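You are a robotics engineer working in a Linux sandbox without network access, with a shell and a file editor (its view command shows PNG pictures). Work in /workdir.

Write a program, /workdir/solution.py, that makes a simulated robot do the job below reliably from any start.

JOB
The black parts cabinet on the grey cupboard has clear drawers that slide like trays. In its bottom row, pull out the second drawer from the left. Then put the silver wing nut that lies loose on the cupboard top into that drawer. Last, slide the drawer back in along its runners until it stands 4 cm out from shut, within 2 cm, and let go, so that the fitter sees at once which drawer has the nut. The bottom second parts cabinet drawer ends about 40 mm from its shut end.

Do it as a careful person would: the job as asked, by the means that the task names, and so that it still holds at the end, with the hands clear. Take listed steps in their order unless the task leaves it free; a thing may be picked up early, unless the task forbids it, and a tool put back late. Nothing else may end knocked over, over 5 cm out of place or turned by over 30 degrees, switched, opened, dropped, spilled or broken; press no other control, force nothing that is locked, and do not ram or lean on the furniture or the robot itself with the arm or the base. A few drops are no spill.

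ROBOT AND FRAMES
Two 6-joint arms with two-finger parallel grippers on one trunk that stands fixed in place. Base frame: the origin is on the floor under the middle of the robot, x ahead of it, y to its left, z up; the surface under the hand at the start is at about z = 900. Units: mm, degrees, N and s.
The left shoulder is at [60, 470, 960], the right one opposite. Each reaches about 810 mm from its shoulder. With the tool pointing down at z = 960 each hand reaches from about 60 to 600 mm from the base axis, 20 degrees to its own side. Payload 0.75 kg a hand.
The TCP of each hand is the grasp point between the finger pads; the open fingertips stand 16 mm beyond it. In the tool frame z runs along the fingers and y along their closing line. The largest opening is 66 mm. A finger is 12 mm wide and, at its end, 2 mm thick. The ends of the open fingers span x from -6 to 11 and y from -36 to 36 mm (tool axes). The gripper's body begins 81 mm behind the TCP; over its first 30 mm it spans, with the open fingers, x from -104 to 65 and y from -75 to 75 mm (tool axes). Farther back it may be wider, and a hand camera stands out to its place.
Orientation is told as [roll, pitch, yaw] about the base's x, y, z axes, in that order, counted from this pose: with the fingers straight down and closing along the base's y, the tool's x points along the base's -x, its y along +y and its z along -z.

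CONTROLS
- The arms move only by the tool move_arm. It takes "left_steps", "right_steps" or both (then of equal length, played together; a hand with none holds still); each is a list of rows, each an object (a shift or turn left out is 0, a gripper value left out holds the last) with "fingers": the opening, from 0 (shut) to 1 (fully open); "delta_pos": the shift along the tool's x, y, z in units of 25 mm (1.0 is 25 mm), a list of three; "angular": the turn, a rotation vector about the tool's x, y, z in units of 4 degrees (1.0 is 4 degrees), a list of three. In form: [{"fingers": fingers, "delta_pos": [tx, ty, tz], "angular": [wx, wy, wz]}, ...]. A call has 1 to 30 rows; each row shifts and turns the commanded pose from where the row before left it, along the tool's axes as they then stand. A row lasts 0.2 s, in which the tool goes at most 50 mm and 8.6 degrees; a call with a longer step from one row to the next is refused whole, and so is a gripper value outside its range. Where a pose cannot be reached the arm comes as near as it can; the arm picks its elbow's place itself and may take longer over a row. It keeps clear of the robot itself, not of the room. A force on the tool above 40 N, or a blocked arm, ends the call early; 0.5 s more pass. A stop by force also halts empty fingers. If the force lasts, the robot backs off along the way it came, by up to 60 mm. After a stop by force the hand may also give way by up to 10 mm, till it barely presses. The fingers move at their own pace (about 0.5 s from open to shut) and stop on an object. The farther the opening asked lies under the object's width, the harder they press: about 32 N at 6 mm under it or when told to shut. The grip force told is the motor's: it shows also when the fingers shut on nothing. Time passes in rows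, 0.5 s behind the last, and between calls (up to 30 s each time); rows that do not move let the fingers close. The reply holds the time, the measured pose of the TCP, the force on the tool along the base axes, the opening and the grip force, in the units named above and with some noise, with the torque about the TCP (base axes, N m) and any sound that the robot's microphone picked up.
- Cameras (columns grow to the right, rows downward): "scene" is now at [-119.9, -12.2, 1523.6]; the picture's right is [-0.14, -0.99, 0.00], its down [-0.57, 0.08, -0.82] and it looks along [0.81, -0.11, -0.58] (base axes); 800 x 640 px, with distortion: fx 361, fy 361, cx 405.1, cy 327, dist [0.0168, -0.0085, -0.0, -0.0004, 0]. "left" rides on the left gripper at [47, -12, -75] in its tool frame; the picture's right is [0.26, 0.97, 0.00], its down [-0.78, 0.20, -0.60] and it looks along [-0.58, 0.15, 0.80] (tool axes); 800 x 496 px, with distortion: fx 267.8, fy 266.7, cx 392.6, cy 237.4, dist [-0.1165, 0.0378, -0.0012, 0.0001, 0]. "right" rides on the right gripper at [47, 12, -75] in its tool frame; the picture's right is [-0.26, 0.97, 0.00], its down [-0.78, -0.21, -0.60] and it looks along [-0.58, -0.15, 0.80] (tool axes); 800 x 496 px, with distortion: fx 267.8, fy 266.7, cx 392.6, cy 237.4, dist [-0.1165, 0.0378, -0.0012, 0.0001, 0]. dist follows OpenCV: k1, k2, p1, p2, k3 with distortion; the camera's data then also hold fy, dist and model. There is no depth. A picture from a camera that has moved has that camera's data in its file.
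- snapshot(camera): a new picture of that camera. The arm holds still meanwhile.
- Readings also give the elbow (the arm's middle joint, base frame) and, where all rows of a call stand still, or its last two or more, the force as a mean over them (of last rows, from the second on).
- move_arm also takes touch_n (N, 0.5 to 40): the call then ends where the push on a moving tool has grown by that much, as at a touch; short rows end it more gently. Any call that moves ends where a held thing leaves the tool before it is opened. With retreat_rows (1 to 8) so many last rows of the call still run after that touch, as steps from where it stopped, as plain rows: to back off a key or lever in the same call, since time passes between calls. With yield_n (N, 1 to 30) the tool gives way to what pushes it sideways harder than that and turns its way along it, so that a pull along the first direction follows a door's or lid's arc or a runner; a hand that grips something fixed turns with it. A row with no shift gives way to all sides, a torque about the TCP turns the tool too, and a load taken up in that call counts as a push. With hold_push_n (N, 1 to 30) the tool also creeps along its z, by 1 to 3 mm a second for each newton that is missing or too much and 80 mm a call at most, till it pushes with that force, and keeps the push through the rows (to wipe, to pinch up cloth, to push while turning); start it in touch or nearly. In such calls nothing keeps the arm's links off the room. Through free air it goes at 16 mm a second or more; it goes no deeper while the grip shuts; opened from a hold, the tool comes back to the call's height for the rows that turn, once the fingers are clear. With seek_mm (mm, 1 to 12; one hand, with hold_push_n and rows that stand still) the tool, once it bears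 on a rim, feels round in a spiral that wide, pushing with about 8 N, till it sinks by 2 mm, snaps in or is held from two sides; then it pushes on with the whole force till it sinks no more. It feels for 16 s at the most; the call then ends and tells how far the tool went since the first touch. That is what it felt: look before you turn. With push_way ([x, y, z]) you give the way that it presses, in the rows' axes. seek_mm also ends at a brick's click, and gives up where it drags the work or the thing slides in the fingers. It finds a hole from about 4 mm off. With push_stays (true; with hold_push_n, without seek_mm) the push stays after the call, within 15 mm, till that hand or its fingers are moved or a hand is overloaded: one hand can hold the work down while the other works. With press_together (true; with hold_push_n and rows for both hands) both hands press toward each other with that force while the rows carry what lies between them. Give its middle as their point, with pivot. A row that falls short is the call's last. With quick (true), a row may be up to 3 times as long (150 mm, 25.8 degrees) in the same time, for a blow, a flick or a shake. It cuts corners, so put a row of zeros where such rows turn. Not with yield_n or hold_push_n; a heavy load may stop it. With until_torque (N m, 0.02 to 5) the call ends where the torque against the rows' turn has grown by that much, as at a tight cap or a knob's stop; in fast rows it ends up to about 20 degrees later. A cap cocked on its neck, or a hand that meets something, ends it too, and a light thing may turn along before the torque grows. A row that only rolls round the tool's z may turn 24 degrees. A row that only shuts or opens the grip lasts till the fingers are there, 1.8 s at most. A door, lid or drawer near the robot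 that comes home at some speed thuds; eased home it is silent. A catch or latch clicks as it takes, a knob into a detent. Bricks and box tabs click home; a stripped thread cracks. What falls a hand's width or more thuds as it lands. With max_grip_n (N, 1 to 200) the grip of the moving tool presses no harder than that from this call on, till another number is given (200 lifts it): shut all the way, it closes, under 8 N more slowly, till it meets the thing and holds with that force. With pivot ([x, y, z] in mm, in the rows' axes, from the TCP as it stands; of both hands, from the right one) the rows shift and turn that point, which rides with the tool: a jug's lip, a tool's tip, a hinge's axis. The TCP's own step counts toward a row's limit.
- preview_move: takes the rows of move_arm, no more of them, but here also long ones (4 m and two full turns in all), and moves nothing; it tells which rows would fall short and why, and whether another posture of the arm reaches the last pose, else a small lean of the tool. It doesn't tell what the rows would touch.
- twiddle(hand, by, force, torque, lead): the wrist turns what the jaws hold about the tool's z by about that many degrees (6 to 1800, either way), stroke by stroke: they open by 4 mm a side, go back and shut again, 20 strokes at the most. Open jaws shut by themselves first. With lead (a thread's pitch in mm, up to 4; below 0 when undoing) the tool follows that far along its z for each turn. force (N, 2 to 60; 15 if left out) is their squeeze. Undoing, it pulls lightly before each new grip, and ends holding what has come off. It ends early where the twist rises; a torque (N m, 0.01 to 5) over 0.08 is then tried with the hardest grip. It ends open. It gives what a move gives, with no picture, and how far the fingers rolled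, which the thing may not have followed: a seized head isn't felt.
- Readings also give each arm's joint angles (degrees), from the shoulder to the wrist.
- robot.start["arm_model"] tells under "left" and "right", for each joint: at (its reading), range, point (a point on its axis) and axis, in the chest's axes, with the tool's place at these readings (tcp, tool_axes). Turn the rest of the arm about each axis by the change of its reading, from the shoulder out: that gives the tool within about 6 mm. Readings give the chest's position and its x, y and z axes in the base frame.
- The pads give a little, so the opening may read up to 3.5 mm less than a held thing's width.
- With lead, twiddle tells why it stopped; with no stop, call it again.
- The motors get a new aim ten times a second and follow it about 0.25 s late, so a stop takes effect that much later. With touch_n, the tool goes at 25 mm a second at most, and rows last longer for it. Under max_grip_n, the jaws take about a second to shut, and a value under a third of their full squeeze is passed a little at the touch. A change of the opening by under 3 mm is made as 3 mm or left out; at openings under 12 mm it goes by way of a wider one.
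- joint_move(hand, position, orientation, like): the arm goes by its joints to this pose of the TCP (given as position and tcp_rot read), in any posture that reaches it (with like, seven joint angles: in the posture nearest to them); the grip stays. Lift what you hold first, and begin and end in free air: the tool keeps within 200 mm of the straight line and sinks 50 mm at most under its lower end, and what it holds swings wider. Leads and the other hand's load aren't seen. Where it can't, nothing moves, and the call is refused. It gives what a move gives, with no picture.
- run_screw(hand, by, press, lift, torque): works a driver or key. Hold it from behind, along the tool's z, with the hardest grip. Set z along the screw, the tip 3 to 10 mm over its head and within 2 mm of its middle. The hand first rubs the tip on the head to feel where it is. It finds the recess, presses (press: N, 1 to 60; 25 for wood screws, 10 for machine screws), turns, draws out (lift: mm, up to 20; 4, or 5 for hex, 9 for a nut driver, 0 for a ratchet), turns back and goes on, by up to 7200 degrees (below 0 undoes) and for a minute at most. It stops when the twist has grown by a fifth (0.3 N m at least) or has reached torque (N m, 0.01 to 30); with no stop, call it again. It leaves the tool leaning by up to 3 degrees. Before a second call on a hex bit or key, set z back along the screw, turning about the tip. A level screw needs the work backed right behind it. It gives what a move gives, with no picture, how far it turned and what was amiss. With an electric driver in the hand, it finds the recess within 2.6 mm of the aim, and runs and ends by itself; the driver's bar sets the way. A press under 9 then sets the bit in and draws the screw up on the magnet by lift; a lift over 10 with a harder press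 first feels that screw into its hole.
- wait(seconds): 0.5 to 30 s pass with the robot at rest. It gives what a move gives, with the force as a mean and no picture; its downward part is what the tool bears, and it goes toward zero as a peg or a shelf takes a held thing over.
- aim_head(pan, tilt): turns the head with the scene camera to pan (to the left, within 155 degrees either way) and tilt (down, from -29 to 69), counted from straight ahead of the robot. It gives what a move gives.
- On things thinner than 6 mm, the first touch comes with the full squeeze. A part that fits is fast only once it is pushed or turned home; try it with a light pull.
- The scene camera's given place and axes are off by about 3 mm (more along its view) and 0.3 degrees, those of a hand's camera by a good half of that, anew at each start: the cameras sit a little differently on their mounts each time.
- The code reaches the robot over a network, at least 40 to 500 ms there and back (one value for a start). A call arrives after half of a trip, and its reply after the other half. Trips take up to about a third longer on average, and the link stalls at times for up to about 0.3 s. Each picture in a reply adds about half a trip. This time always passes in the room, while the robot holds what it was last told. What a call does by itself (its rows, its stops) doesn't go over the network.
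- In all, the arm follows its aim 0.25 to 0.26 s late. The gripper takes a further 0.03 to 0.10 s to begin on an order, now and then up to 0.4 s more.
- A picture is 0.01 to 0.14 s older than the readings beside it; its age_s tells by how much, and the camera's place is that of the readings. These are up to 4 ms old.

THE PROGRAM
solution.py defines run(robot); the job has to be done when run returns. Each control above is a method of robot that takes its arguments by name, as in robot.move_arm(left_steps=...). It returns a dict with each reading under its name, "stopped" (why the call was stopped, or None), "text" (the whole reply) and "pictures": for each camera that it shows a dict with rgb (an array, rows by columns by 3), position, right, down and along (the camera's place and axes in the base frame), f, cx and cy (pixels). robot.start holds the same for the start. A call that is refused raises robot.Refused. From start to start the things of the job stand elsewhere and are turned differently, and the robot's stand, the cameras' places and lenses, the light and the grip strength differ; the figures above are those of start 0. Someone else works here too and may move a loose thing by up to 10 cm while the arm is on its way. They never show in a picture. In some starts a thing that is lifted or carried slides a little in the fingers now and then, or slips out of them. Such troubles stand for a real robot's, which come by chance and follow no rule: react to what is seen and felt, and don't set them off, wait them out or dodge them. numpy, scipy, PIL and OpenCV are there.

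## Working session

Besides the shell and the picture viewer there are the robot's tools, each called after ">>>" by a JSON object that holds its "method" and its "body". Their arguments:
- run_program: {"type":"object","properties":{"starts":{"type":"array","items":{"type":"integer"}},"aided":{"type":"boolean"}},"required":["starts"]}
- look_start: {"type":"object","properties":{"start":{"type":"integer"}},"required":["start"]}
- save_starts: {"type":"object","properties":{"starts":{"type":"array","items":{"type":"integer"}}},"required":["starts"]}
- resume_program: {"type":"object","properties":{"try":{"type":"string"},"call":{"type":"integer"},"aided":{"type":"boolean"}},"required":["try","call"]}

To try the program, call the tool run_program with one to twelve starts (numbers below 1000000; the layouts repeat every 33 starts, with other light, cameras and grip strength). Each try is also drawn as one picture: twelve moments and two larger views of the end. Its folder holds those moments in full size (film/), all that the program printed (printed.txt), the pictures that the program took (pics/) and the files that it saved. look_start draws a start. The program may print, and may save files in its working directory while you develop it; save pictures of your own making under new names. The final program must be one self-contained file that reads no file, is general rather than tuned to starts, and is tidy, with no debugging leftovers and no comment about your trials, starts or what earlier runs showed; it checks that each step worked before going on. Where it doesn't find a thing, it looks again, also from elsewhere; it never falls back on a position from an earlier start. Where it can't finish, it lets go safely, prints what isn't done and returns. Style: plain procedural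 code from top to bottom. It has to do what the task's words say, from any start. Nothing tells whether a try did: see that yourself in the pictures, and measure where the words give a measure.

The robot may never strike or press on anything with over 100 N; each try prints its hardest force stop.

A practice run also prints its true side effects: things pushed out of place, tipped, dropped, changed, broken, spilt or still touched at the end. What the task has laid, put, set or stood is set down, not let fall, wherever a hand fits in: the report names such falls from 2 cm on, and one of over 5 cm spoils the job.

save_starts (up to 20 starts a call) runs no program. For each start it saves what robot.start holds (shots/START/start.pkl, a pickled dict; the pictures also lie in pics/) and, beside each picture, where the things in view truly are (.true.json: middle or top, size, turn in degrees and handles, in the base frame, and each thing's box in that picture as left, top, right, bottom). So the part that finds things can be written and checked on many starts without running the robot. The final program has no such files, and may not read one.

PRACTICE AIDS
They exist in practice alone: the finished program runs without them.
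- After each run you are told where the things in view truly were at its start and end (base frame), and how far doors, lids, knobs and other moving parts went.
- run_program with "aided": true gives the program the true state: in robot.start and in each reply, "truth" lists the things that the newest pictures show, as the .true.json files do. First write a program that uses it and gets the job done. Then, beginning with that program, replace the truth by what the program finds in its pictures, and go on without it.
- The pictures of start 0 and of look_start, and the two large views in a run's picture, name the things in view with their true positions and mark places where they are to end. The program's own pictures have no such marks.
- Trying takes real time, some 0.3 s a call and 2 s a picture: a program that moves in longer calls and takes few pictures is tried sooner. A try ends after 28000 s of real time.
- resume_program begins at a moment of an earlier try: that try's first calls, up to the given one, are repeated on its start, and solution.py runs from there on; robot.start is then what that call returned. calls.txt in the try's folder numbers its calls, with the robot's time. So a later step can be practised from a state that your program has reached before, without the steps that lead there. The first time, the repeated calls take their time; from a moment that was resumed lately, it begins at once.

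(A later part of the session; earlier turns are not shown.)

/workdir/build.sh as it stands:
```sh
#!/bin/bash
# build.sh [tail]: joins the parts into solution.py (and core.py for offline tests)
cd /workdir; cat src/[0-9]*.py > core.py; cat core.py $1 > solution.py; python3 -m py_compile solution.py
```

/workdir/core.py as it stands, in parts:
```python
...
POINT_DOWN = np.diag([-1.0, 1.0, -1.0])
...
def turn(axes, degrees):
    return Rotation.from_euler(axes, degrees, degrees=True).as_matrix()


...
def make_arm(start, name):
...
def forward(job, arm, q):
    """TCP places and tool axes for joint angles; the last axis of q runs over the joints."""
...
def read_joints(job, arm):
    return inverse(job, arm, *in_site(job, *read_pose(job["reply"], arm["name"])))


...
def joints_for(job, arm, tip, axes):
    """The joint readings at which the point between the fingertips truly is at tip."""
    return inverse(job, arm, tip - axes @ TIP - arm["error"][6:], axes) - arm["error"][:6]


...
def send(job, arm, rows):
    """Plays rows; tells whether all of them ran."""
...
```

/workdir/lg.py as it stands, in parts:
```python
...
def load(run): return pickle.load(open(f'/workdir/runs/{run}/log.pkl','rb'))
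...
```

```bash
cd /workdir && cat runs/008_start0/notes.txt | cut -c1-170; echo; grep -B12 -A8 STOPPED runs/008_start9/notes.txt | cut -c1-190; grep -E "TOUCH|PICKED|LAID|ASIDE|fingers" runs/008_start9/notes.txt
```

```text
[3]    move 1 [ 260.   469.9 1154.9] miss [-2.6 -0.5  2.1] lag [-0.5 -0.3  0.2] F [10. -0.  9.]
[6]    move 2 [ 260.  -470.1 1154.9] miss [-1.8 -1.5 -3. ] lag [ 0.5 -0.4 -0.8] F [10.  0.  8.]
[8] scene 0  Tout 0.0 Tnut [317. -85. 910.] y-71.0 t0
[8] CABINET [567.7  65.  902.6] 0.13
[11] scene 1  Tout 0.0 Tnut [-250.7 -150.     7.4] y-71.0 t0
[11]  nut (0.88, array([-250.9, -153.5,    5. ]), 108, True)
[19]  travel 7 l [-210.   50.  150.] [ -0. -45. -25.] miss [-0.6 -3.1 -4.2] q [-62. -82.  93.  36.  47. -54.] lag [0.1 0.1 0.8]
[19] look 2 l 135 tip [-220.3   35.9  152.8] gap 66.0  Tout 0.0 Tnut [-250.7 -150.     7.4] y-71.0 t0
[23]  travel 9 l [-60.    0.   63.5] [  0. -58.   0.] miss [-0.3 -2.6 -6.4] q [-56. -47.  68.  64.  53. -88.] lag [0.2 0.2 0.2]
[23] look 3 l 76 tip [-62.5   0.6  53.6] gap 66.0  Tout 0.0 Tnut [-250.7 -150.     7.4] y-71.0 t0
[25]    move 11 [-34.    0.   43.5] miss [ 2.1 -1.6 -5.2] lag [ 0.2 -0.   0.7] F [-12.  15.   1.]
[26]    move 12 [-34.    0.   43.5] miss [ 2.9 -2.3 -6. ] lag [-0.1 -1.5  0.8] F [ 13. -18.  -3.]
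[27]    move 13 [-34.    0.   43.5] miss [-1.1  0.3 -1.9] lag [-0.  -1.5  0.4] F [ 14. -16.  -5.]
[28]    move 14 [-34.    0.   43.5] miss [-1.6  0.  -0.5] lag [ 0.3 -1.5 -0.4] F [ 3. -5. -7.]
[28]    move 15 [-34.    0.   43.5] miss [0.6 0.4 1.4] lag [ 0.2 -0.7 -0.5] F [-2.  1. -2.]
[29]    move 16 [-34.    0.   43.5] miss [-0.5 -1.1  1.8] lag [ 0.   0.2 -0.4] F [-9. 13. -2.]
[29] look 4 l 46 tip [-34.9  -0.8  45.5] gap 66.0  Tout 0.0 Tnut [-250.7 -150.     7.4] y-71.0 t0
[32]    move 18 [-10.    0.   43.5] miss [-1.4  0.7 -2.9] lag [ 0.2  1.  -0.7] F [-14.  16.   1.]
[33]    move 19 [-10.    0.   43.5] miss [-0.8 -0.8 -1.8] lag [ 0.3 -0.  -0.6] F [-16.  14.  -4.]
[34]  fingers 40.0 -> 55.4 31.9 tip [-10.6  -0.1  41.9]
[39]    move 21 [-135.    -0.1   41.9] miss [2.3 2.  0.6] lag [-0.4 -1.1  0.2] F [ 10. -13.  -4.]
[39] look 5 l 75 tip [-134.     1.1   44.3] gap 55.4  Tout 122.4 Tnut [-250.7 -150.     7.4] y-71.0 t0
[42]  fingers 66.0 -> 66.0 0.1 tip [-134.6    1.2   44.6]
[43]    move 24 [-169.6    1.2   56.6] miss [-2.  -2.3 -1.1] lag [-0.1 -1.2  0.2] F [  8. -16.  -4.]
[43] SLID 125.0 124.0
[50]  travel 25 l [-306.8  405.6  252.3] [ 0.  0. -0.] miss [ 0.8  1.6 -2.7] q [   3. -103.   82.   -0.  112.    3.] lag [-0.5  1.1 -0.8]
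[51] scene 6  Tout 122.4 Tnut [-250.7 -150.     7.4] y-71.0 t0
[51]  nut (0.88, array([-250.7, -152.5,    5. ]), 102, True)
[62]  travel 28 l [-250.7 -152.5   62. ] [  0. -23. -76.] miss [-7.2 -3.7 -6.8] q [-64. -38.  38.  -3.  70.  14.] lag [ 0.4  0.1 -0.1]
[62] look 7 l 11 tip [-257.9 -156.2   55.2] gap 36.0  Tout 122.4 Tnut [-250.7 -150.     7.4] y-71.0 t0
[62]  nut (0.8, array([-259.2, -158.6,    5. ]), 108, True)
[64]    move 30 [-259.2 -158.6   28. ] miss [-3.  -4.4  6.8] lag [ 0.3 -0.7  0.8] F [  7. -10.   6.]
[65]    move 31 [-259.2 -158.6   28. ] miss [-2.1 -0.4 -2.2] lag [ 0.5 -0.2  0.1] F [ 4. -9.  4.]
[66]    move 32 [-259.2 -158.6   28. ] miss [ 1.   2.1 -9.2] lag [ 0.4  0.4 -0.8] F [-10.  20.  -2.]
[67]    move 33 [-259.2 -158.6   28. ] miss [-4.9 -1.4 -6.9] lag [ 0.4 -1.5 -0.8] F [-3.  6. -7.]
[68]    move 34 [-259.2 -158.6   28. ] miss [-1.7 -1.  -3.4] lag [ 0.5 -1.5 -0.4] F [ 4. -8. -4.]
[68]    move 35 [-259.2 -158.6   28. ] miss [ 2.1 -0.  -1.4] lag [ 0.4 -1.5  0.7] F [ 12. -25.   1.]
[68] look 8 l 7 tip [-257.  -158.6   26.6] gap 36.0  Tout 122.4 Tnut [-250.7 -150.     7.4] y-71.0 t0
[68]  nut (0.8, array([-256.5, -159.7,    5. ]), 102, True)
[71]    move 37 [-256.5 -159.7    6. ] miss [0.2 0.8 4.7] lag [0.5 1.5 0.6] F [  6. -10.  15.]
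[72]    move 38 [-256.5 -159.7    2. ] miss [ 1.1 -0.8  8.8] lag [0.4 1.5 0.6] F [ 4. -8. 20.]
[72] TOUCH [ 1.1 -0.8  8.8]
[74]  fingers 0 -> 11.4 32.3 tip [-260.2 -164.6   10.5]
[76]    move 40 [-256.5 -159.7   42. ] miss [ 5.6  4.1 -7.6] lag [-0.  -1.5 -0.6] F [ -3.   7. -10.]
[76] PICKED [-256.5 -159.7    2.     0.4  -23.3  -75.5]
[81]  travel 41 l [-66.6   4.6 101.5] [  4. -33.  -1.] miss [ 1.8  0.4 -7.6] q [-50. -39.  36.  30.  79. -53.] lag [0.1 0.1 0.1]
[81] look 9 l 39 tip [-58.9   8.2  92.1] gap 11.4  Tout 122.4 Tnut [-65.7  11.   92.4] y2.0 t11
[82]    move 43 [-54.6   4.6  83.4] miss [ 1.3  0.4 -7.6] lag [0.1 0.  0.2] F [-14.  15.  -3.]
[84]    move 44 [-54.6   4.6  83.4] miss [ 1.7 -0.8 -7.5] lag [-0.2 -1.5  0.8] F [-0.  2. -7.]
[84]    move 45 [-54.6   4.6  83.4] miss [ 0.5 -0.1 -0.5] lag [-0.2 -1.5  0.7] F [ 21. -24.   6.]
[84] look 10 l 31 tip [-53.9   4.6  83.2] gap 11.4  Tout 122.4 Tnut [-61.7   7.   84.4] y1.0 t10
[87]    move 47 [-54.6   4.6  51.4] miss [1.7 1.6 5.6] lag [0.  0.7 0.8] F [ 4. -7.  6.]
[88]    move 48 [-54.6   4.6  51.4] miss [ 1.1  1.4 -1.4] lag [-0.2  1.1  0.4] F [ 3. -3.  6.]
[88] look 11 l 21 tip [-53.5   6.   50. ] gap 11.4  Tout 122.4 Tnut [-60.7   9.   50.4] y1.0 t9
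[90]    move 50 [-54.6   4.6  33.4] miss [ 0.6 -0.3  0.6] lag [-0.3  0.9  0.8] F [ 4. -5.  6.]
[92]    move 51 [-54.6   4.6  21.4] miss [ 1.1  1.7 -1.4] lag [-0.3  0.9  0.8] F [ 3. -4.  6.]
[92] look 12 l 10 tip [-53.5   6.3  19.9] gap 11.4  Tout 122.4 Tnut [-60.7   9.   20.4] y1.0 t10
[94]  fingers 20.0 -> 20.5 0.1 tip [-53.9   6.6  19.4]
[98]    move 54 [-54.6   4.6 101.4] miss [-0.  -0.9 -1.7] lag [-0.3  1.  -0.5] F [-19.  24.  -9.]
[100]  fingers 66.0 -> 66.0 0.2 tip [-55.1   4.1 100. ]
[100] look 13 l 44 tip [-55.5   4.1  98.4] gap 66.0  Tout 122.4 Tnut [-59.7  10.   18.4] y1.0 t0
[100] LAID True [-54.6   4.6  21.4   3.6 -32.7  -0.7]
[104]  travel 57 l [-184.     0.    63.5] [  0. -58.   0.] miss [ 1.8  0.9 -1.3] q [ -69.  -57.   84.   68.   63. -104.] lag [-0.4  0.9 -0. ]
[104] look 14 l 83 tip [-181.2    3.8   64.9] gap 66.0  Tout 122.4 Tnut [-59.7  10.   18.4] y1.0 t0
[106]    move 59 [-158.     0.    43.5] miss [ 2.1  2.7 -1.9] lag [-0.1  1.  -0.8] F [-7. 14.  2.]
[107]    move 60 [-158.     0.    43.5] miss [ 2.5 -0.3  0.9] lag [-0.4  0.5 -0.6] F [-5. 13. -2.]
[108]    move 61 [-158.     0.    43.5] miss [-0.2  0.3 -2.1] lag [-0.4 -0.4  0.2] F [  6. -10.  -2.]
[109]    move 62 [-158.     0.    43.5] miss [-0.8  1.2 -0.4] lag [-0.2 -1.1 -0.3] F [-0.  2. -8.]
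[109] look 15 l 72 tip [-159.5    1.3   43.9] gap 66.0  Tout 122.4 Tnut [-59.7  10.   18.4] y1.0 t0
[111]    move 64 [-134.     0.    43.5] miss [ 1.6  1.4 -1.7] lag [-0.1  0.8 -0.2] F [-10.  14.   1.]
[112]    move 65 [-134.     0.    43.5] miss [ 2.2  0.3 -1.6] lag [-0.3 -1.4  0.5] F [  6. -15.  -4.]
[113]    move 66 [-134.     0.    43.5] miss [-0.1  1.4  0.4] lag [-0.4 -1.2  0.1] F [  8. -17.  -4.]
[115]  fingers 40.0 -> 55.5 31.9 tip [-134.9    2.5   43.9]
[118]    move 68 [-50.    2.5  43.9] miss [ 1.  -0.7  0.2] lag [ 0.1  0.9 -0. ] F [-11.  12.   3.]
[118] look 16 l 49 tip [-49.6   0.8  42.1] gap 55.5  Tout 36.1 Tnut [27.3 10.  18.4] y1.0 t0
[121]  fingers 66.0 -> 66.0 0.1 tip [-49.    0.9  42.1]
[123]    move 71 [-84.    0.9  54.1] miss [ 1.7 -1.  -2.2] lag [-0.2 -1.5  0.8] F [ 12. -16.  -3.]
[123] SLID 40.0 39.6
[130]  travel 72 l [-306.8  405.6  252.3] [ 0.  0. -0.] miss [ 0.9  4.2 -4.8] q [   3. -102.   82.   -1.  113.    4.] lag [-0.5  0.9 -0.1]

[110]  travel 49 l [-208.5   97.8   62. ] [  0. -15. -12.] miss [-0.8 -2.6 -3.2] q [-54. -63.  77.  12.  67. -50.] lag [ 0.2  0.5 -0.1]
[110] look 11 l 41 tip [-208.4   95.3   58.3] gap 36.0  Tout 124.4 Tnut [-213.2   95.4    9.8] y170.0 t0
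[110]  nut (0.83, array([-206.3,   97.8,    5. ]), 168, True)
[112]    move 51 [-206.3   97.8   28. ] miss [-0.7 -1.6 -1.9] lag [0.4 0.6 0.7] F [ 1. -2.  5.]
[113]    move 52 [-206.3   97.8   28. ] miss [-0.3 -1.2 -3.5] lag [ 0.5 -1.5  0.8] F [  9. -13.  -0.]
[114]    move 53 [-206.3   97.8   28. ] miss [-0.   1.5 -1.3] lag [ 0.4 -1.5  0.5] F [ 11. -15.  -1.]
[114] look 12 l 30 tip [-205.6   99.3   25.6] gap 36.0  Tout 124.4 Tnut [-213.2   95.4    9.8] y170.0 t0
[114]  nut (0.86, array([-205.8,   98.8,    5. ]), 168, True)
[117]    move 55 [-205.8   98.8    6. ] miss [-0.2 -0.6 -1.3] lag [0.2 0.8 0.8] F [ 2. -1.  9.]
[118]    move 56 [-205.8   98.8    2. ] miss [ 0.  -0.9  2.7] lag [0.5 0.7 0.8] F [ 2. -5. 13.]
[120]    move 57 [-205.8   98.8   -2. ] miss [ 0.1 -0.9  6.4] lag [0.5 1.5 0.8] F [-1. -4. 22.]
[120] TOUCH [ 0.1 -0.9  2.4]
[120] STOPPED 58 stopped in row 1 (left hand): the force on the tool passed its limit at 40 N (the readings are from after the stop); the commanded pose is now the measured one
[120]  fingers 0 -> 22.4 0.1 tip [-205.1   98.1    4.3]
[122]  fingers 36.0 -> 36.4 0.1 tip [-204.7   98.3    4.4]
[124]    move 60 [-205.8   98.8   52. ] miss [-1.5 -4.3 11.7] lag [ 0.3 -0.4  0.7] F [ 1.  1. -9.]
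[124] PICKED None
[129]  travel 61 l [-313.3  449.7  254.8] [ 0.  0. -0.] miss [-0.4  4.   4.7] q [   3. -104.   81.   -3.  114.   -0.] lag [-0.5  1.1  0.8]
[130] scene 13  Tout 124.4 Tnut [-212.2   95.4    9.8] y169.0 t0
[130]  nut (0.84, array([-207.2,   97.5,    5. ]), 168, True)
[140]  travel 64 l [-207.2   97.5   62. ] [  0. -15. -12.] miss [-2.6 -3.4 -0.4] q [-54. -63.  76.  12.  68. -50.] lag [0.4 0.6 0.3]
[37] TOUCH [-1.5 -2.1  3.2]
[39]  fingers 0 -> 11.6 33.0 tip [-131.9  -80.2    5.1]
[40] PICKED [-128.5  -76.5    2.     0.   -31.5  -58.7]
[51] TOUCH [ 2.3 -1.6  2.1]
[53]  fingers 36.0 -> 35.2 0.0 tip [-209.3   92.8    4.5]
[55] ASIDE [-208.7   99.7    2.     0.   -31.5  -11.1   -1.2  -11.1   -8.5]
[83]  fingers 40.0 -> 55.2 33.0 tip [-10.6   0.2  42.5]
[90]  fingers 66.0 -> 66.0 0.1 tip [-136.7    1.9   44.8]
[120] TOUCH [ 0.1 -0.9  2.4]
[120]  fingers 0 -> 22.4 0.1 tip [-205.1   98.1    4.3]
[122]  fingers 36.0 -> 36.4 0.1 tip [-204.7   98.3    4.4]
[124] PICKED None
[149] TOUCH [-0.4 -1.2  1.9]
[151]  fingers 0 -> 11.6 33.2 tip [-206.8   97.8    3.9]
[153] PICKED [-207.    99.     2.     0.2  -15.5  -11.6]
[173]  fingers 20.0 -> 19.6 0.0 tip [-54.1  -6.8  17.1]
[178]  fingers 66.0 -> 66.0 0.1 tip [-52.2  -7.8 100. ]
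[178] LAID True [-53.1  -7.6  22.7  -7.5 -34.5   1.6]
[192]  fingers 40.0 -> 55.2 33.5 tip [-129.7    2.1   44. ]
[200]  fingers 66.0 -> 66.0 0.1 tip [-49.4  -0.6  43.7]
```

```bash
cd /workdir && cat core.py > /tmp/c.py && cat > tail2.py <<'E'

import pickle
np.set_printoptions(precision=2, suppress=True, linewidth=200)
def run(robot):
    job = {"robot": robot, "reply": robot.start, "origin": np.array([565.,68,900]), "axes": np.eye(3), "out": 0.0}
    arm = make_arm(robot.start, "left"); D=[]
    aim = read_joints(job, arm)
    def go(goal, n, tag):
        nonlocal aim
        C = aim + np.linspace(0,1,n+1)[:,None]*(goal-aim)
        tcp, axes = forward(job, arm, C); rows=[]
        for k in range(n):
            shift = (tcp[k + 1] - tcp[k]) @ axes[k]
            twist = Rotation.from_matrix(axes[k].T @ axes[k + 1]).as_rotvec(degrees=True)
            rows.append({"delta_pos": (shift / 25).tolist(), "angular": (twist / 4).tolist()})
        ok = send(job, arm, rows); aim = goal.copy()
        r = job['reply']; D.append((tag, aim.copy(), read_joints(job, arm), r['left_ft_force'], r['left_torque'], ok, r['time']))
        if not ok: aim = read_joints(job, arm)
    for P, rpy in (((-250,-140,110),(0,-23,-60)), ((-200,90,110),(0,-15,-12)), ((-75,0,120),(0,-35,0))):
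        q0 = joints_for(job, arm, np.array(P,float), turn('xyz',rpy)@POINT_DOWN)
        go(q0, 24, 'to')
        for j, st, n in ((1,0.4,7),(2,0.3,6),(0,0.2,4),(4,0.3,3),(3,0.3,3)):
            for s in [1]*n+[-1]*(2*n)+[1]*n:
                g = aim.copy(); g[j] += s*st; go(g, 1, j)
    pickle.dump(D, open('fr.pkl','wb'))
E
./build.sh tail2.py
```

```text
(no output)
```

>>> {"method": "run_program", "body": {"starts": [0,1], "aided": true}}

```text
start 0: the program ran to its end; ended at 276 s after 279 calls; force stops 1, the hardest at 40 N; side effects: none; picture: runs/009_start0/film.png
truly, at the start (base frame, mm): bottom second parts cabinet drawer middle [638.0, 68.0, 929.0], slid to 0.0 (shut 0.0, open 125.0); wing nut middle [317.0, -85.0, 910.0], turned -71.0 degrees; bottom second parts cabinet drawer inside top [640.0, 68.0, 912.0], turned -90.0 degrees; washer middle [614.0, 162.0, 1132.0], turned -76.0 degrees; nut middle [614.0, 169.0, 1062.0], turned -57.0 degrees; nut middle [614.0, 72.0, 1135.0], turned -74.0 degrees; washer middle [615.0, -126.0, 1132.0], turned -70.0 degrees; top left parts cabinet drawer middle [638.0, 166.0, 1148.0], slid to 0.0 (shut 0.0, open 125.0); second left parts cabinet drawer middle [638.0, 166.0, 1075.0], slid to 0.0 (shut 0.0, open 125.0); top second parts cabinet drawer middle [638.0, 68.0, 1148.0], slid to 0.0 (shut 0.0, open 125.0); top third parts cabinet drawer middle [638.0, -29.0, 1148.0], slid to 0.0 (shut 0.0, open 125.0); top right parts cabinet drawer middle [638.0, -125.0, 1148.0], slid to 0.0 (shut 0.0, open 125.0); washer middle [659.0, 167.0, 1132.0], turned -64.0 degrees; second second parts cabinet drawer middle [638.0, 68.0, 1075.0], slid to 0.0 (shut 0.0, open 125.0); second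 third parts cabinet drawer middle [638.0, -29.0, 1075.0], slid to 0.0 (shut 0.0, open 125.0); second right parts cabinet drawer middle [638.0, -125.0, 1075.0], slid to 0.0 (shut 0.0, open 125.0)
truly, at the end (base frame, mm): bottom second parts cabinet drawer middle [638.0, 68.0, 929.0], slid to 0.0 (shut 0.0, open 125.0); wing nut middle [317.0, -85.0, 910.0], turned -71.0 degrees; third second parts cabinet drawer middle [638.0, 68.0, 1002.0], slid to 0.0 (shut 0.0, open 125.0); second second parts cabinet drawer middle [638.0, 68.0, 1075.0], slid to 0.0 (shut 0.0, open 125.0); nut middle [614.0, 72.0, 1135.0], turned -74.0 degrees; nut middle [614.0, 169.0, 1062.0], turned -57.0 degrees; third third parts cabinet drawer middle [638.0, -29.0, 1002.0], slid to 0.0 (shut 0.0, open 125.0); second third parts cabinet drawer middle [638.0, -29.0, 1075.0], slid to 0.0 (shut 0.0, open 125.0); third left parts cabinet drawer middle [638.0, 166.0, 1002.0], slid to 0.0 (shut 0.0, open 125.0); second left parts cabinet drawer middle [638.0, 166.0, 1075.0], slid to 0.0 (shut 0.0, open 125.0); top second parts cabinet drawer middle [638.0, 68.0, 1148.0], slid to 0.0 (shut 0.0, open 125.0); washer middle [614.0, 162.0, 1132.0], turned -76.0 degrees; nut middle [659.0, 69.0, 1135.0], turned -55.0 degrees; bottom third parts cabinet drawer middle [638.0, -29.0, 929.0], slid to 0.0 (shut 0.0, open 125.0); nut middle [660.0, 166.0, 1062.0], turned -25.0 degrees; top third parts cabinet drawer middle [638.0, -29.0, 1148.0], slid to 0.0 (shut 0.0, open 125.0)
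truly, parts that move: bottom second parts cabinet drawer slides from 0 (shut) to 125 (open) mm: 0 at the start, 0 to 0 on the way, 0 at the end; top left parts cabinet drawer slides from 0 (shut) to 125 (open) mm: 0 at the start, 0 to 0 on the way, 0 at the end; second left parts cabinet drawer slides from 0 (shut) to 125 (open) mm: 0 at the start, 0 to 0 on the way, 0 at the end; top second parts cabinet drawer slides from 0 (shut) to 125 (open) mm: 0 at the start, 0 to 0 on the way, 0 at the end; top third parts cabinet drawer slides from 0 (shut) to 125 (open) mm: 0 at the start, 0 to 0 on the way, 0 at the end; top right parts cabinet drawer slides from 0 (shut) to 125 (open) mm: 0 at the start, 0 to 0 on the way, 0 at the end; second second parts cabinet drawer slides from 0 (shut) to 125 (open) mm: 0 at the start, 0 to 0 on the way, 0 at the end; second third parts cabinet drawer slides from 0 (shut) to 125 (open) mm: 0 at the start, 0 to 0 on the way, 0 at the end
The left arm was stopped: stopped in row 21 (left hand): the force on the tool passed its limit at 40 N (the readings are from after the stop) (hand on the other arm); the commanded pose is now the measured one

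start 1: the program ran to its end; ended at 249 s after 279 calls; force stops 0; side effects: none; picture: runs/009_start1/film.png
truly, at the start (base frame, mm): bottom second parts cabinet drawer middle [638.0, 68.0, 929.0], slid to 0.0 (shut 0.0, open 125.0); wing nut middle [389.0, 6.0, 910.0], turned 107.0 degrees; measuring jug middle [356.0, -350.0, 972.0], turned -70.0 degrees; washer middle [614.0, 162.0, 1132.0], turned -76.0 degrees; nut middle [614.0, 169.0, 1062.0], turned -57.0 degrees; nut middle [614.0, 72.0, 1135.0], turned -74.0 degrees; top left parts cabinet drawer middle [638.0, 166.0, 1148.0], slid to 0.0 (shut 0.0, open 125.0); second left parts cabinet drawer middle [638.0, 166.0, 1075.0], slid to 0.0 (shut 0.0, open 125.0); top second parts cabinet drawer middle [638.0, 68.0, 1148.0], slid to 0.0 (shut 0.0, open 125.0); washer middle [659.0, 167.0, 1132.0], turned -64.0 degrees; second second parts cabinet drawer middle [638.0, 68.0, 1075.0], slid to 0.0 (shut 0.0, open 125.0); third left parts cabinet drawer middle [638.0, 166.0, 1002.0], slid to 0.0 (shut 0.0, open 125.0); nut middle [660.0, 166.0, 1062.0], turned -25.0 degrees; nut middle [659.0, 69.0, 1135.0], turned -55.0 degrees; third second parts cabinet drawer middle [638.0, 68.0, 1002.0], slid to 0.0 (shut 0.0, open 125.0); safety goggles middle [468.0, 530.0, 997.0], turned -100.0 degrees
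truly, at the end (base frame, mm): bottom second parts cabinet drawer middle [638.0, 68.0, 929.0], slid to 0.0 (shut 0.0, open 125.0); wing nut middle [389.0, 6.0, 910.0], turned 107.0 degrees; third second parts cabinet drawer middle [638.0, 68.0, 1002.0], slid to 0.0 (shut 0.0, open 125.0); second second parts cabinet drawer middle [638.0, 68.0, 1075.0], slid to 0.0 (shut 0.0, open 125.0); nut middle [614.0, 72.0, 1135.0], turned -74.0 degrees; nut middle [614.0, 169.0, 1062.0], turned -57.0 degrees; third third parts cabinet drawer middle [638.0, -29.0, 1002.0], slid to 0.0 (shut 0.0, open 125.0); third left parts cabinet drawer middle [638.0, 166.0, 1002.0], slid to 0.0 (shut 0.0, open 125.0); second third parts cabinet drawer middle [638.0, -29.0, 1075.0], slid to 0.0 (shut 0.0, open 125.0); second left parts cabinet drawer middle [638.0, 166.0, 1075.0], slid to 0.0 (shut 0.0, open 125.0); washer middle [614.0, 162.0, 1132.0], turned -76.0 degrees; top second parts cabinet drawer middle [638.0, 68.0, 1148.0], slid to 0.0 (shut 0.0, open 125.0); nut middle [660.0, 166.0, 1062.0], turned -25.0 degrees; nut middle [659.0, 69.0, 1135.0], turned -55.0 degrees; bottom third parts cabinet drawer middle [638.0, -29.0, 929.0], slid to 0.0 (shut 0.0, open 125.0); bottom left parts cabinet drawer middle [638.0, 166.0, 929.0], slid to 0.0 (shut 0.0, open 125.0)
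truly, parts that move: bottom second parts cabinet drawer slides from 0 (shut) to 125 (open) mm: 0 at the start, 0 to 0 on the way, 0 at the end; top left parts cabinet drawer slides from 0 (shut) to 125 (open) mm: 0 at the start, 0 to 0 on the way, 0 at the end; second left parts cabinet drawer slides from 0 (shut) to 125 (open) mm: 0 at the start, 0 to 0 on the way, 0 at the end; top second parts cabinet drawer slides from 0 (shut) to 125 (open) mm: 0 at the start, 0 to 0 on the way, 0 at the end; second second parts cabinet drawer slides from 0 (shut) to 125 (open) mm: 0 at the start, 0 to 0 on the way, 0 at the end; third left parts cabinet drawer slides from 0 (shut) to 125 (open) mm: 0 at the start, 0 to 0 on the way, 0 at the end; third second parts cabinet drawer slides from 0 (shut) to 125 (open) mm: 0 at the start, 0 to 0 on the way, 0 at the end; third third parts cabinet drawer slides from 0 (shut) to 125 (open) mm: 0 at the start, 0 to 0 on the way, 0 at the end
```

```bash
cd /workdir && rm -f pics/z.png && python3 - <<'E'
import pickle,numpy as np,cv2
np.set_printoptions(precision=2,suppress=True,linewidth=220)
for s in (0,1):
    D=pickle.load(open(f'runs/009_start{s}/fr.pkl','rb'))
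    blocks=[];cur=None
    for d in D:
        if d[0]=='to': print('START',s,'q',d[2].round(),'lag',d[1]-d[2],d[5]); prev=d; cur=None; continue
        if cur!=d[0]: blocks.append([d[0],prev[2],[]]); cur=d[0]
        blocks[-1][2].append(d); prev=d
        if len(blocks[-1][2])=={1:28,2:24,0:16,4:12,3:12}[d[0]]:
            j,q0,B=blocks[-1]
            if s==0 and j in(0,3,4): continue
            Q=np.array([q0]+[b[2] for b in B]); A=np.array([b[1] for b in B])
            print(' j',j,'lag',' '.join(f'{x:.2f}' for x in (A-Q[1:])[:,j]))
            print('     dq ',' '.join(f'{x:.2f}' for x in np.diff(Q[:,j])))
E
```

```text
START 0 q [-59. -52.  40.   3.  84. -15.] lag [-6.2   8.09 -3.03 -1.05 -9.27  8.89] False
 j 1 lag 0.41 0.73 1.16 1.44 1.30 1.10 1.40 1.02 0.60 0.23 -0.21 -0.56 -0.84 -1.16 -1.57 -1.62 -1.01 -1.28 -1.14 -1.23 -0.83 -0.41 0.07 0.46 0.94 1.23 1.10 0.93
     dq  -0.01 0.08 -0.04 0.12 0.54 0.60 0.10 -0.02 0.02 -0.03 0.04 -0.05 -0.12 -0.08 0.01 -0.35 -1.01 -0.13 -0.54 -0.31 -0.81 -0.02 -0.08 0.01 -0.08 0.11 0.53 0.57
 j 2 lag 0.24 -0.45 -0.02 0.17 -0.34 -0.07 -0.23 -0.59 -0.34 -0.27 -0.17 -0.54 -0.22 -0.50 -0.67 -0.30 -0.09 -0.51 -0.29 0.05 -0.28 0.07 0.11 0.16
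     dq  0.07 0.98 -0.12 0.11 0.81 0.03 -0.14 0.06 -0.55 -0.37 -0.40 0.07 -0.62 -0.02 -0.13 -0.67 -0.50 0.12 0.08 -0.04 0.63 -0.05 0.25 0.26
START 0 q [-50. -71.  78.   9.  73. -40.] lag [ 0.33 -0.71  0.04  1.   -0.2   0.22] True
 j 1 lag -0.16 0.26 0.70 1.03 1.05 1.36 1.06 0.62 0.24 -0.19 -0.54 -0.62 -0.81 -0.91 -0.62 -0.64 -0.60 -0.73 -0.73 -0.70 -0.74 -0.32 0.06 0.48 0.87 1.27 1.14 1.13
     dq  -0.15 -0.02 -0.04 0.07 0.39 0.09 0.70 0.04 -0.02 0.03 -0.05 -0.32 -0.20 -0.31 -0.69 -0.38 -0.44 -0.26 -0.40 -0.43 -0.36 -0.02 0.01 -0.01 0.00 0.00 0.54 0.41
 j 2 lag -0.21 0.03 -0.11 -0.08 0.23 0.03 -0.33 -0.61 -0.86 -0.77 -0.98 -0.69 -0.81 -0.95 -0.73 -0.56 -0.49 -0.49 -0.13 0.19 0.23 0.07 0.14 -0.25
     dq  0.06 0.06 0.44 0.27 -0.01 0.50 0.06 -0.02 -0.05 -0.39 -0.08 -0.59 -0.18 -0.16 -0.52 -0.46 -0.37 -0.30 -0.06 -0.02 0.26 0.46 0.23 0.69
START 0 q [-52. -49.  46.  28.  72. -57.] lag [-0.12  1.19 -1.26  1.01 -0.1   0.45] True
 j 1 lag 0.90 0.95 1.19 1.11 1.25 1.09 1.31 0.66 0.33 -0.05 -0.50 -0.89 -1.23 -1.45 -1.72 -1.44 -1.76 -1.62 -1.67 -1.71 -1.55 -1.07 -0.72 -0.19 0.14 0.53 0.96 1.12
     dq  0.70 0.35 0.15 0.49 0.25 0.56 0.18 0.25 -0.07 -0.02 0.05 -0.01 -0.05 -0.19 -0.12 -0.68 -0.08 -0.54 -0.36 -0.35 -0.56 -0.08 0.05 -0.12 0.07 0.01 -0.03 0.24
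 j 2 lag -0.13 0.04 -0.09 -0.07 -0.29 -0.18 -0.47 -0.10 -0.29 -0.18 -0.35 -0.68 -0.50 -0.45 -0.22 -0.56 -0.22 -0.61 -0.34 -0.07 0.21 0.08 0.12 -0.16
     dq  -0.14 0.12 0.44 0.28 0.52 0.19 -0.01 -0.67 -0.12 -0.41 -0.12 0.03 -0.48 -0.35 -0.53 0.04 -0.64 0.09 0.03 0.03 0.02 0.43 0.26 0.59
START 1 q [-66. -45.  38.   3.  74.  -7.] lag [ 0.12  0.73 -1.11 -0.46 -0.07  0.8 ] True
 j 1 lag 0.40 0.45 0.38 0.26 0.30 0.11 0.08 -0.43 -0.86 -1.38 -1.69 -2.05 -2.46 -2.47 -2.59 -2.58 -2.29 -2.34 -2.49 -2.30 -2.57 -2.00 -1.55 -1.15 -0.83 -0.39 -0.01 -0.06
     dq  0.73 0.35 0.46 0.53 0.36 0.59 0.43 0.12 0.03 0.11 -0.08 -0.04 0.01 -0.39 -0.28 -0.41 -0.69 -0.36 -0.25 -0.59 -0.13 -0.17 -0.04 -0.00 0.08 -0.04 0.02 0.45
 j 2 lag 0.70 0.93 0.53 0.91 1.08 0.82 0.33 0.22 0.43 0.96 0.80 0.30 0.88 0.70 0.56 0.91 0.46 0.42 0.76 0.98 0.93 1.18 1.03 0.42
     dq  0.14 0.07 0.70 -0.08 0.13 0.56 0.19 -0.19 -0.51 -0.83 -0.14 0.20 -0.88 -0.12 -0.17 -0.64 0.15 -0.27 -0.04 0.07 0.36 0.05 0.45 0.91
 j 0 lag 0.26 0.34 0.20 0.17 -0.07 0.06 -0.03 -0.01 -0.10 -0.06 -0.02 -0.09 0.16 0.14 0.22 0.24
     dq  0.10 0.12 0.34 0.23 0.03 -0.33 -0.11 -0.22 -0.11 -0.24 -0.23 -0.13 -0.05 0.23 0.12 0.17
 j 4 lag -0.41 -0.30 -0.36 -1.00 -1.30 -1.61 -1.07 -1.12 -0.82 -0.36 -0.02 -0.41
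     dq  -0.17 0.19 0.36 0.34 -0.00 0.01 -0.85 -0.24 -0.60 -0.16 -0.03 0.68
 j 3 lag -0.09 -0.02 -0.15 -0.60 -0.41 -0.60 -0.46 -0.75 -0.42 -0.38 -0.08 -0.14
     dq  -0.00 0.23 0.43 0.15 -0.49 -0.11 -0.44 -0.01 -0.63 0.26 -0.00 0.36
START 1 q [-50. -70.  77.  10.  72. -40.] lag [ 0.33 -1.65  0.61 -0.08 -0.16  0.12] True
 j 1 lag -1.23 -0.80 -0.38 0.02 0.42 0.42 0.49 0.08 -0.34 -0.76 -1.12 -1.54 -1.57 -1.73 -1.60 -1.76 -1.50 -1.57 -1.68 -1.75 -1.59 -1.15 -0.72 -0.30 0.10 0.51 0.64 0.59
     dq  -0.02 -0.04 -0.01 -0.00 -0.00 0.40 0.33 0.01 0.02 0.02 -0.04 0.01 -0.37 -0.24 -0.53 -0.24 -0.66 -0.34 -0.29 -0.33 -0.56 -0.04 -0.03 -0.03 0.01 -0.01 0.27 0.45
 j 2 lag 0.43 0.46 0.66 0.54 0.50 0.39 -0.01 -0.28 -0.37 -0.25 -0.51 -0.28 -0.43 -0.40 -0.25 -0.41 -0.10 -0.18 0.26 0.17 0.31 0.37 0.46 0.75
     dq  0.03 0.27 0.10 0.42 0.34 0.41 0.10 -0.04 -0.21 -0.42 -0.04 -0.53 -0.14 -0.33 -0.46 -0.14 -0.61 -0.22 -0.14 0.40 0.15 0.24 0.21 0.01
 j 0 lag 0.06 0.27 0.37 0.19 -0.03 -0.22 -0.19 -0.23 -0.25 -0.15 -0.22 -0.15 0.09 0.10 0.22 0.17
     dq  0.11 -0.01 0.10 0.38 0.02 -0.01 -0.23 -0.16 -0.17 -0.31 -0.12 -0.28 -0.03 0.18 0.08 0.24
 j 4 lag 0.03 -0.08 0.08 -0.20 -0.48 -0.52 -0.68 -0.36 -0.50 -0.20 0.12 0.36
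     dq  -0.02 0.41 0.14 -0.02 -0.02 -0.25 -0.14 -0.62 -0.16 0.00 -0.02 0.06
 j 3 lag -0.01 0.33 0.08 -0.18 -0.12 0.23 -0.13 -0.29 0.02 0.11 0.42 0.35
     dq  0.32 -0.03 0.55 -0.04 -0.36 -0.66 0.06 -0.14 -0.60 0.20 -0.01 0.37
START 1 q [-52. -48.  45.  28.  72. -56.] lag [-0.09  0.33 -0.24  0.34 -0.52 -0.31] True
 j 1 lag 0.37 0.04 0.03 0.17 0.17 0.32 0.18 -0.33 -0.79 -1.05 -1.47 -1.88 -2.13 -2.32 -2.62 -2.68 -2.56 -2.67 -2.47 -2.43 -2.00 -1.62 -1.20 -0.82 -0.44 0.01 0.28 0.25
     dq  0.36 0.73 0.41 0.27 0.40 0.25 0.54 0.11 0.06 -0.14 0.02 0.01 -0.15 -0.21 -0.11 -0.34 -0.52 -0.29 -0.60 -0.44 -0.83 0.02 -0.02 0.02 0.02 -0.05 0.13 0.43
 j 2 lag 0.26 0.57 0.78 0.57 0.94 0.83 0.42 0.08 -0.15 -0.32 0.04 0.14 0.18 -0.21 0.47 0.46 0.53 0.35 0.53 0.40 0.37 0.58 0.68 0.67
     dq  0.37 -0.01 0.09 0.52 -0.07 0.40 0.11 0.04 -0.07 -0.13 -0.66 -0.39 -0.34 0.09 -0.99 -0.29 -0.37 -0.12 0.13 0.43 0.33 0.08 0.21 0.31
 j 0 lag 0.32 0.28 0.43 0.35 0.15 -0.02 -0.06 -0.03 -0.04 0.02 0.06 0.11 0.31 0.29 0.38 0.26
     dq  -0.03 0.24 0.05 0.28 0.00 -0.03 -0.16 -0.23 -0.19 -0.26 -0.24 -0.25 0.00 0.22 0.11 0.32
 j 4 lag 0.15 0.13 -0.37 -0.75 -0.24 -0.54 -0.34 -0.66 -0.13 0.21 0.36 -0.11
     dq  -0.14 0.32 0.80 0.08 -0.81 0.00 -0.50 0.02 -0.83 -0.04 0.14 0.78
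 j 3 lag 0.27 0.38 0.33 0.00 -0.28 0.05 -0.18 -0.24 -0.07 0.28 0.28 0.29
     dq  0.26 0.18 0.35 0.02 -0.02 -0.63 -0.07 -0.24 -0.47 -0.05 0.30 0.30
```

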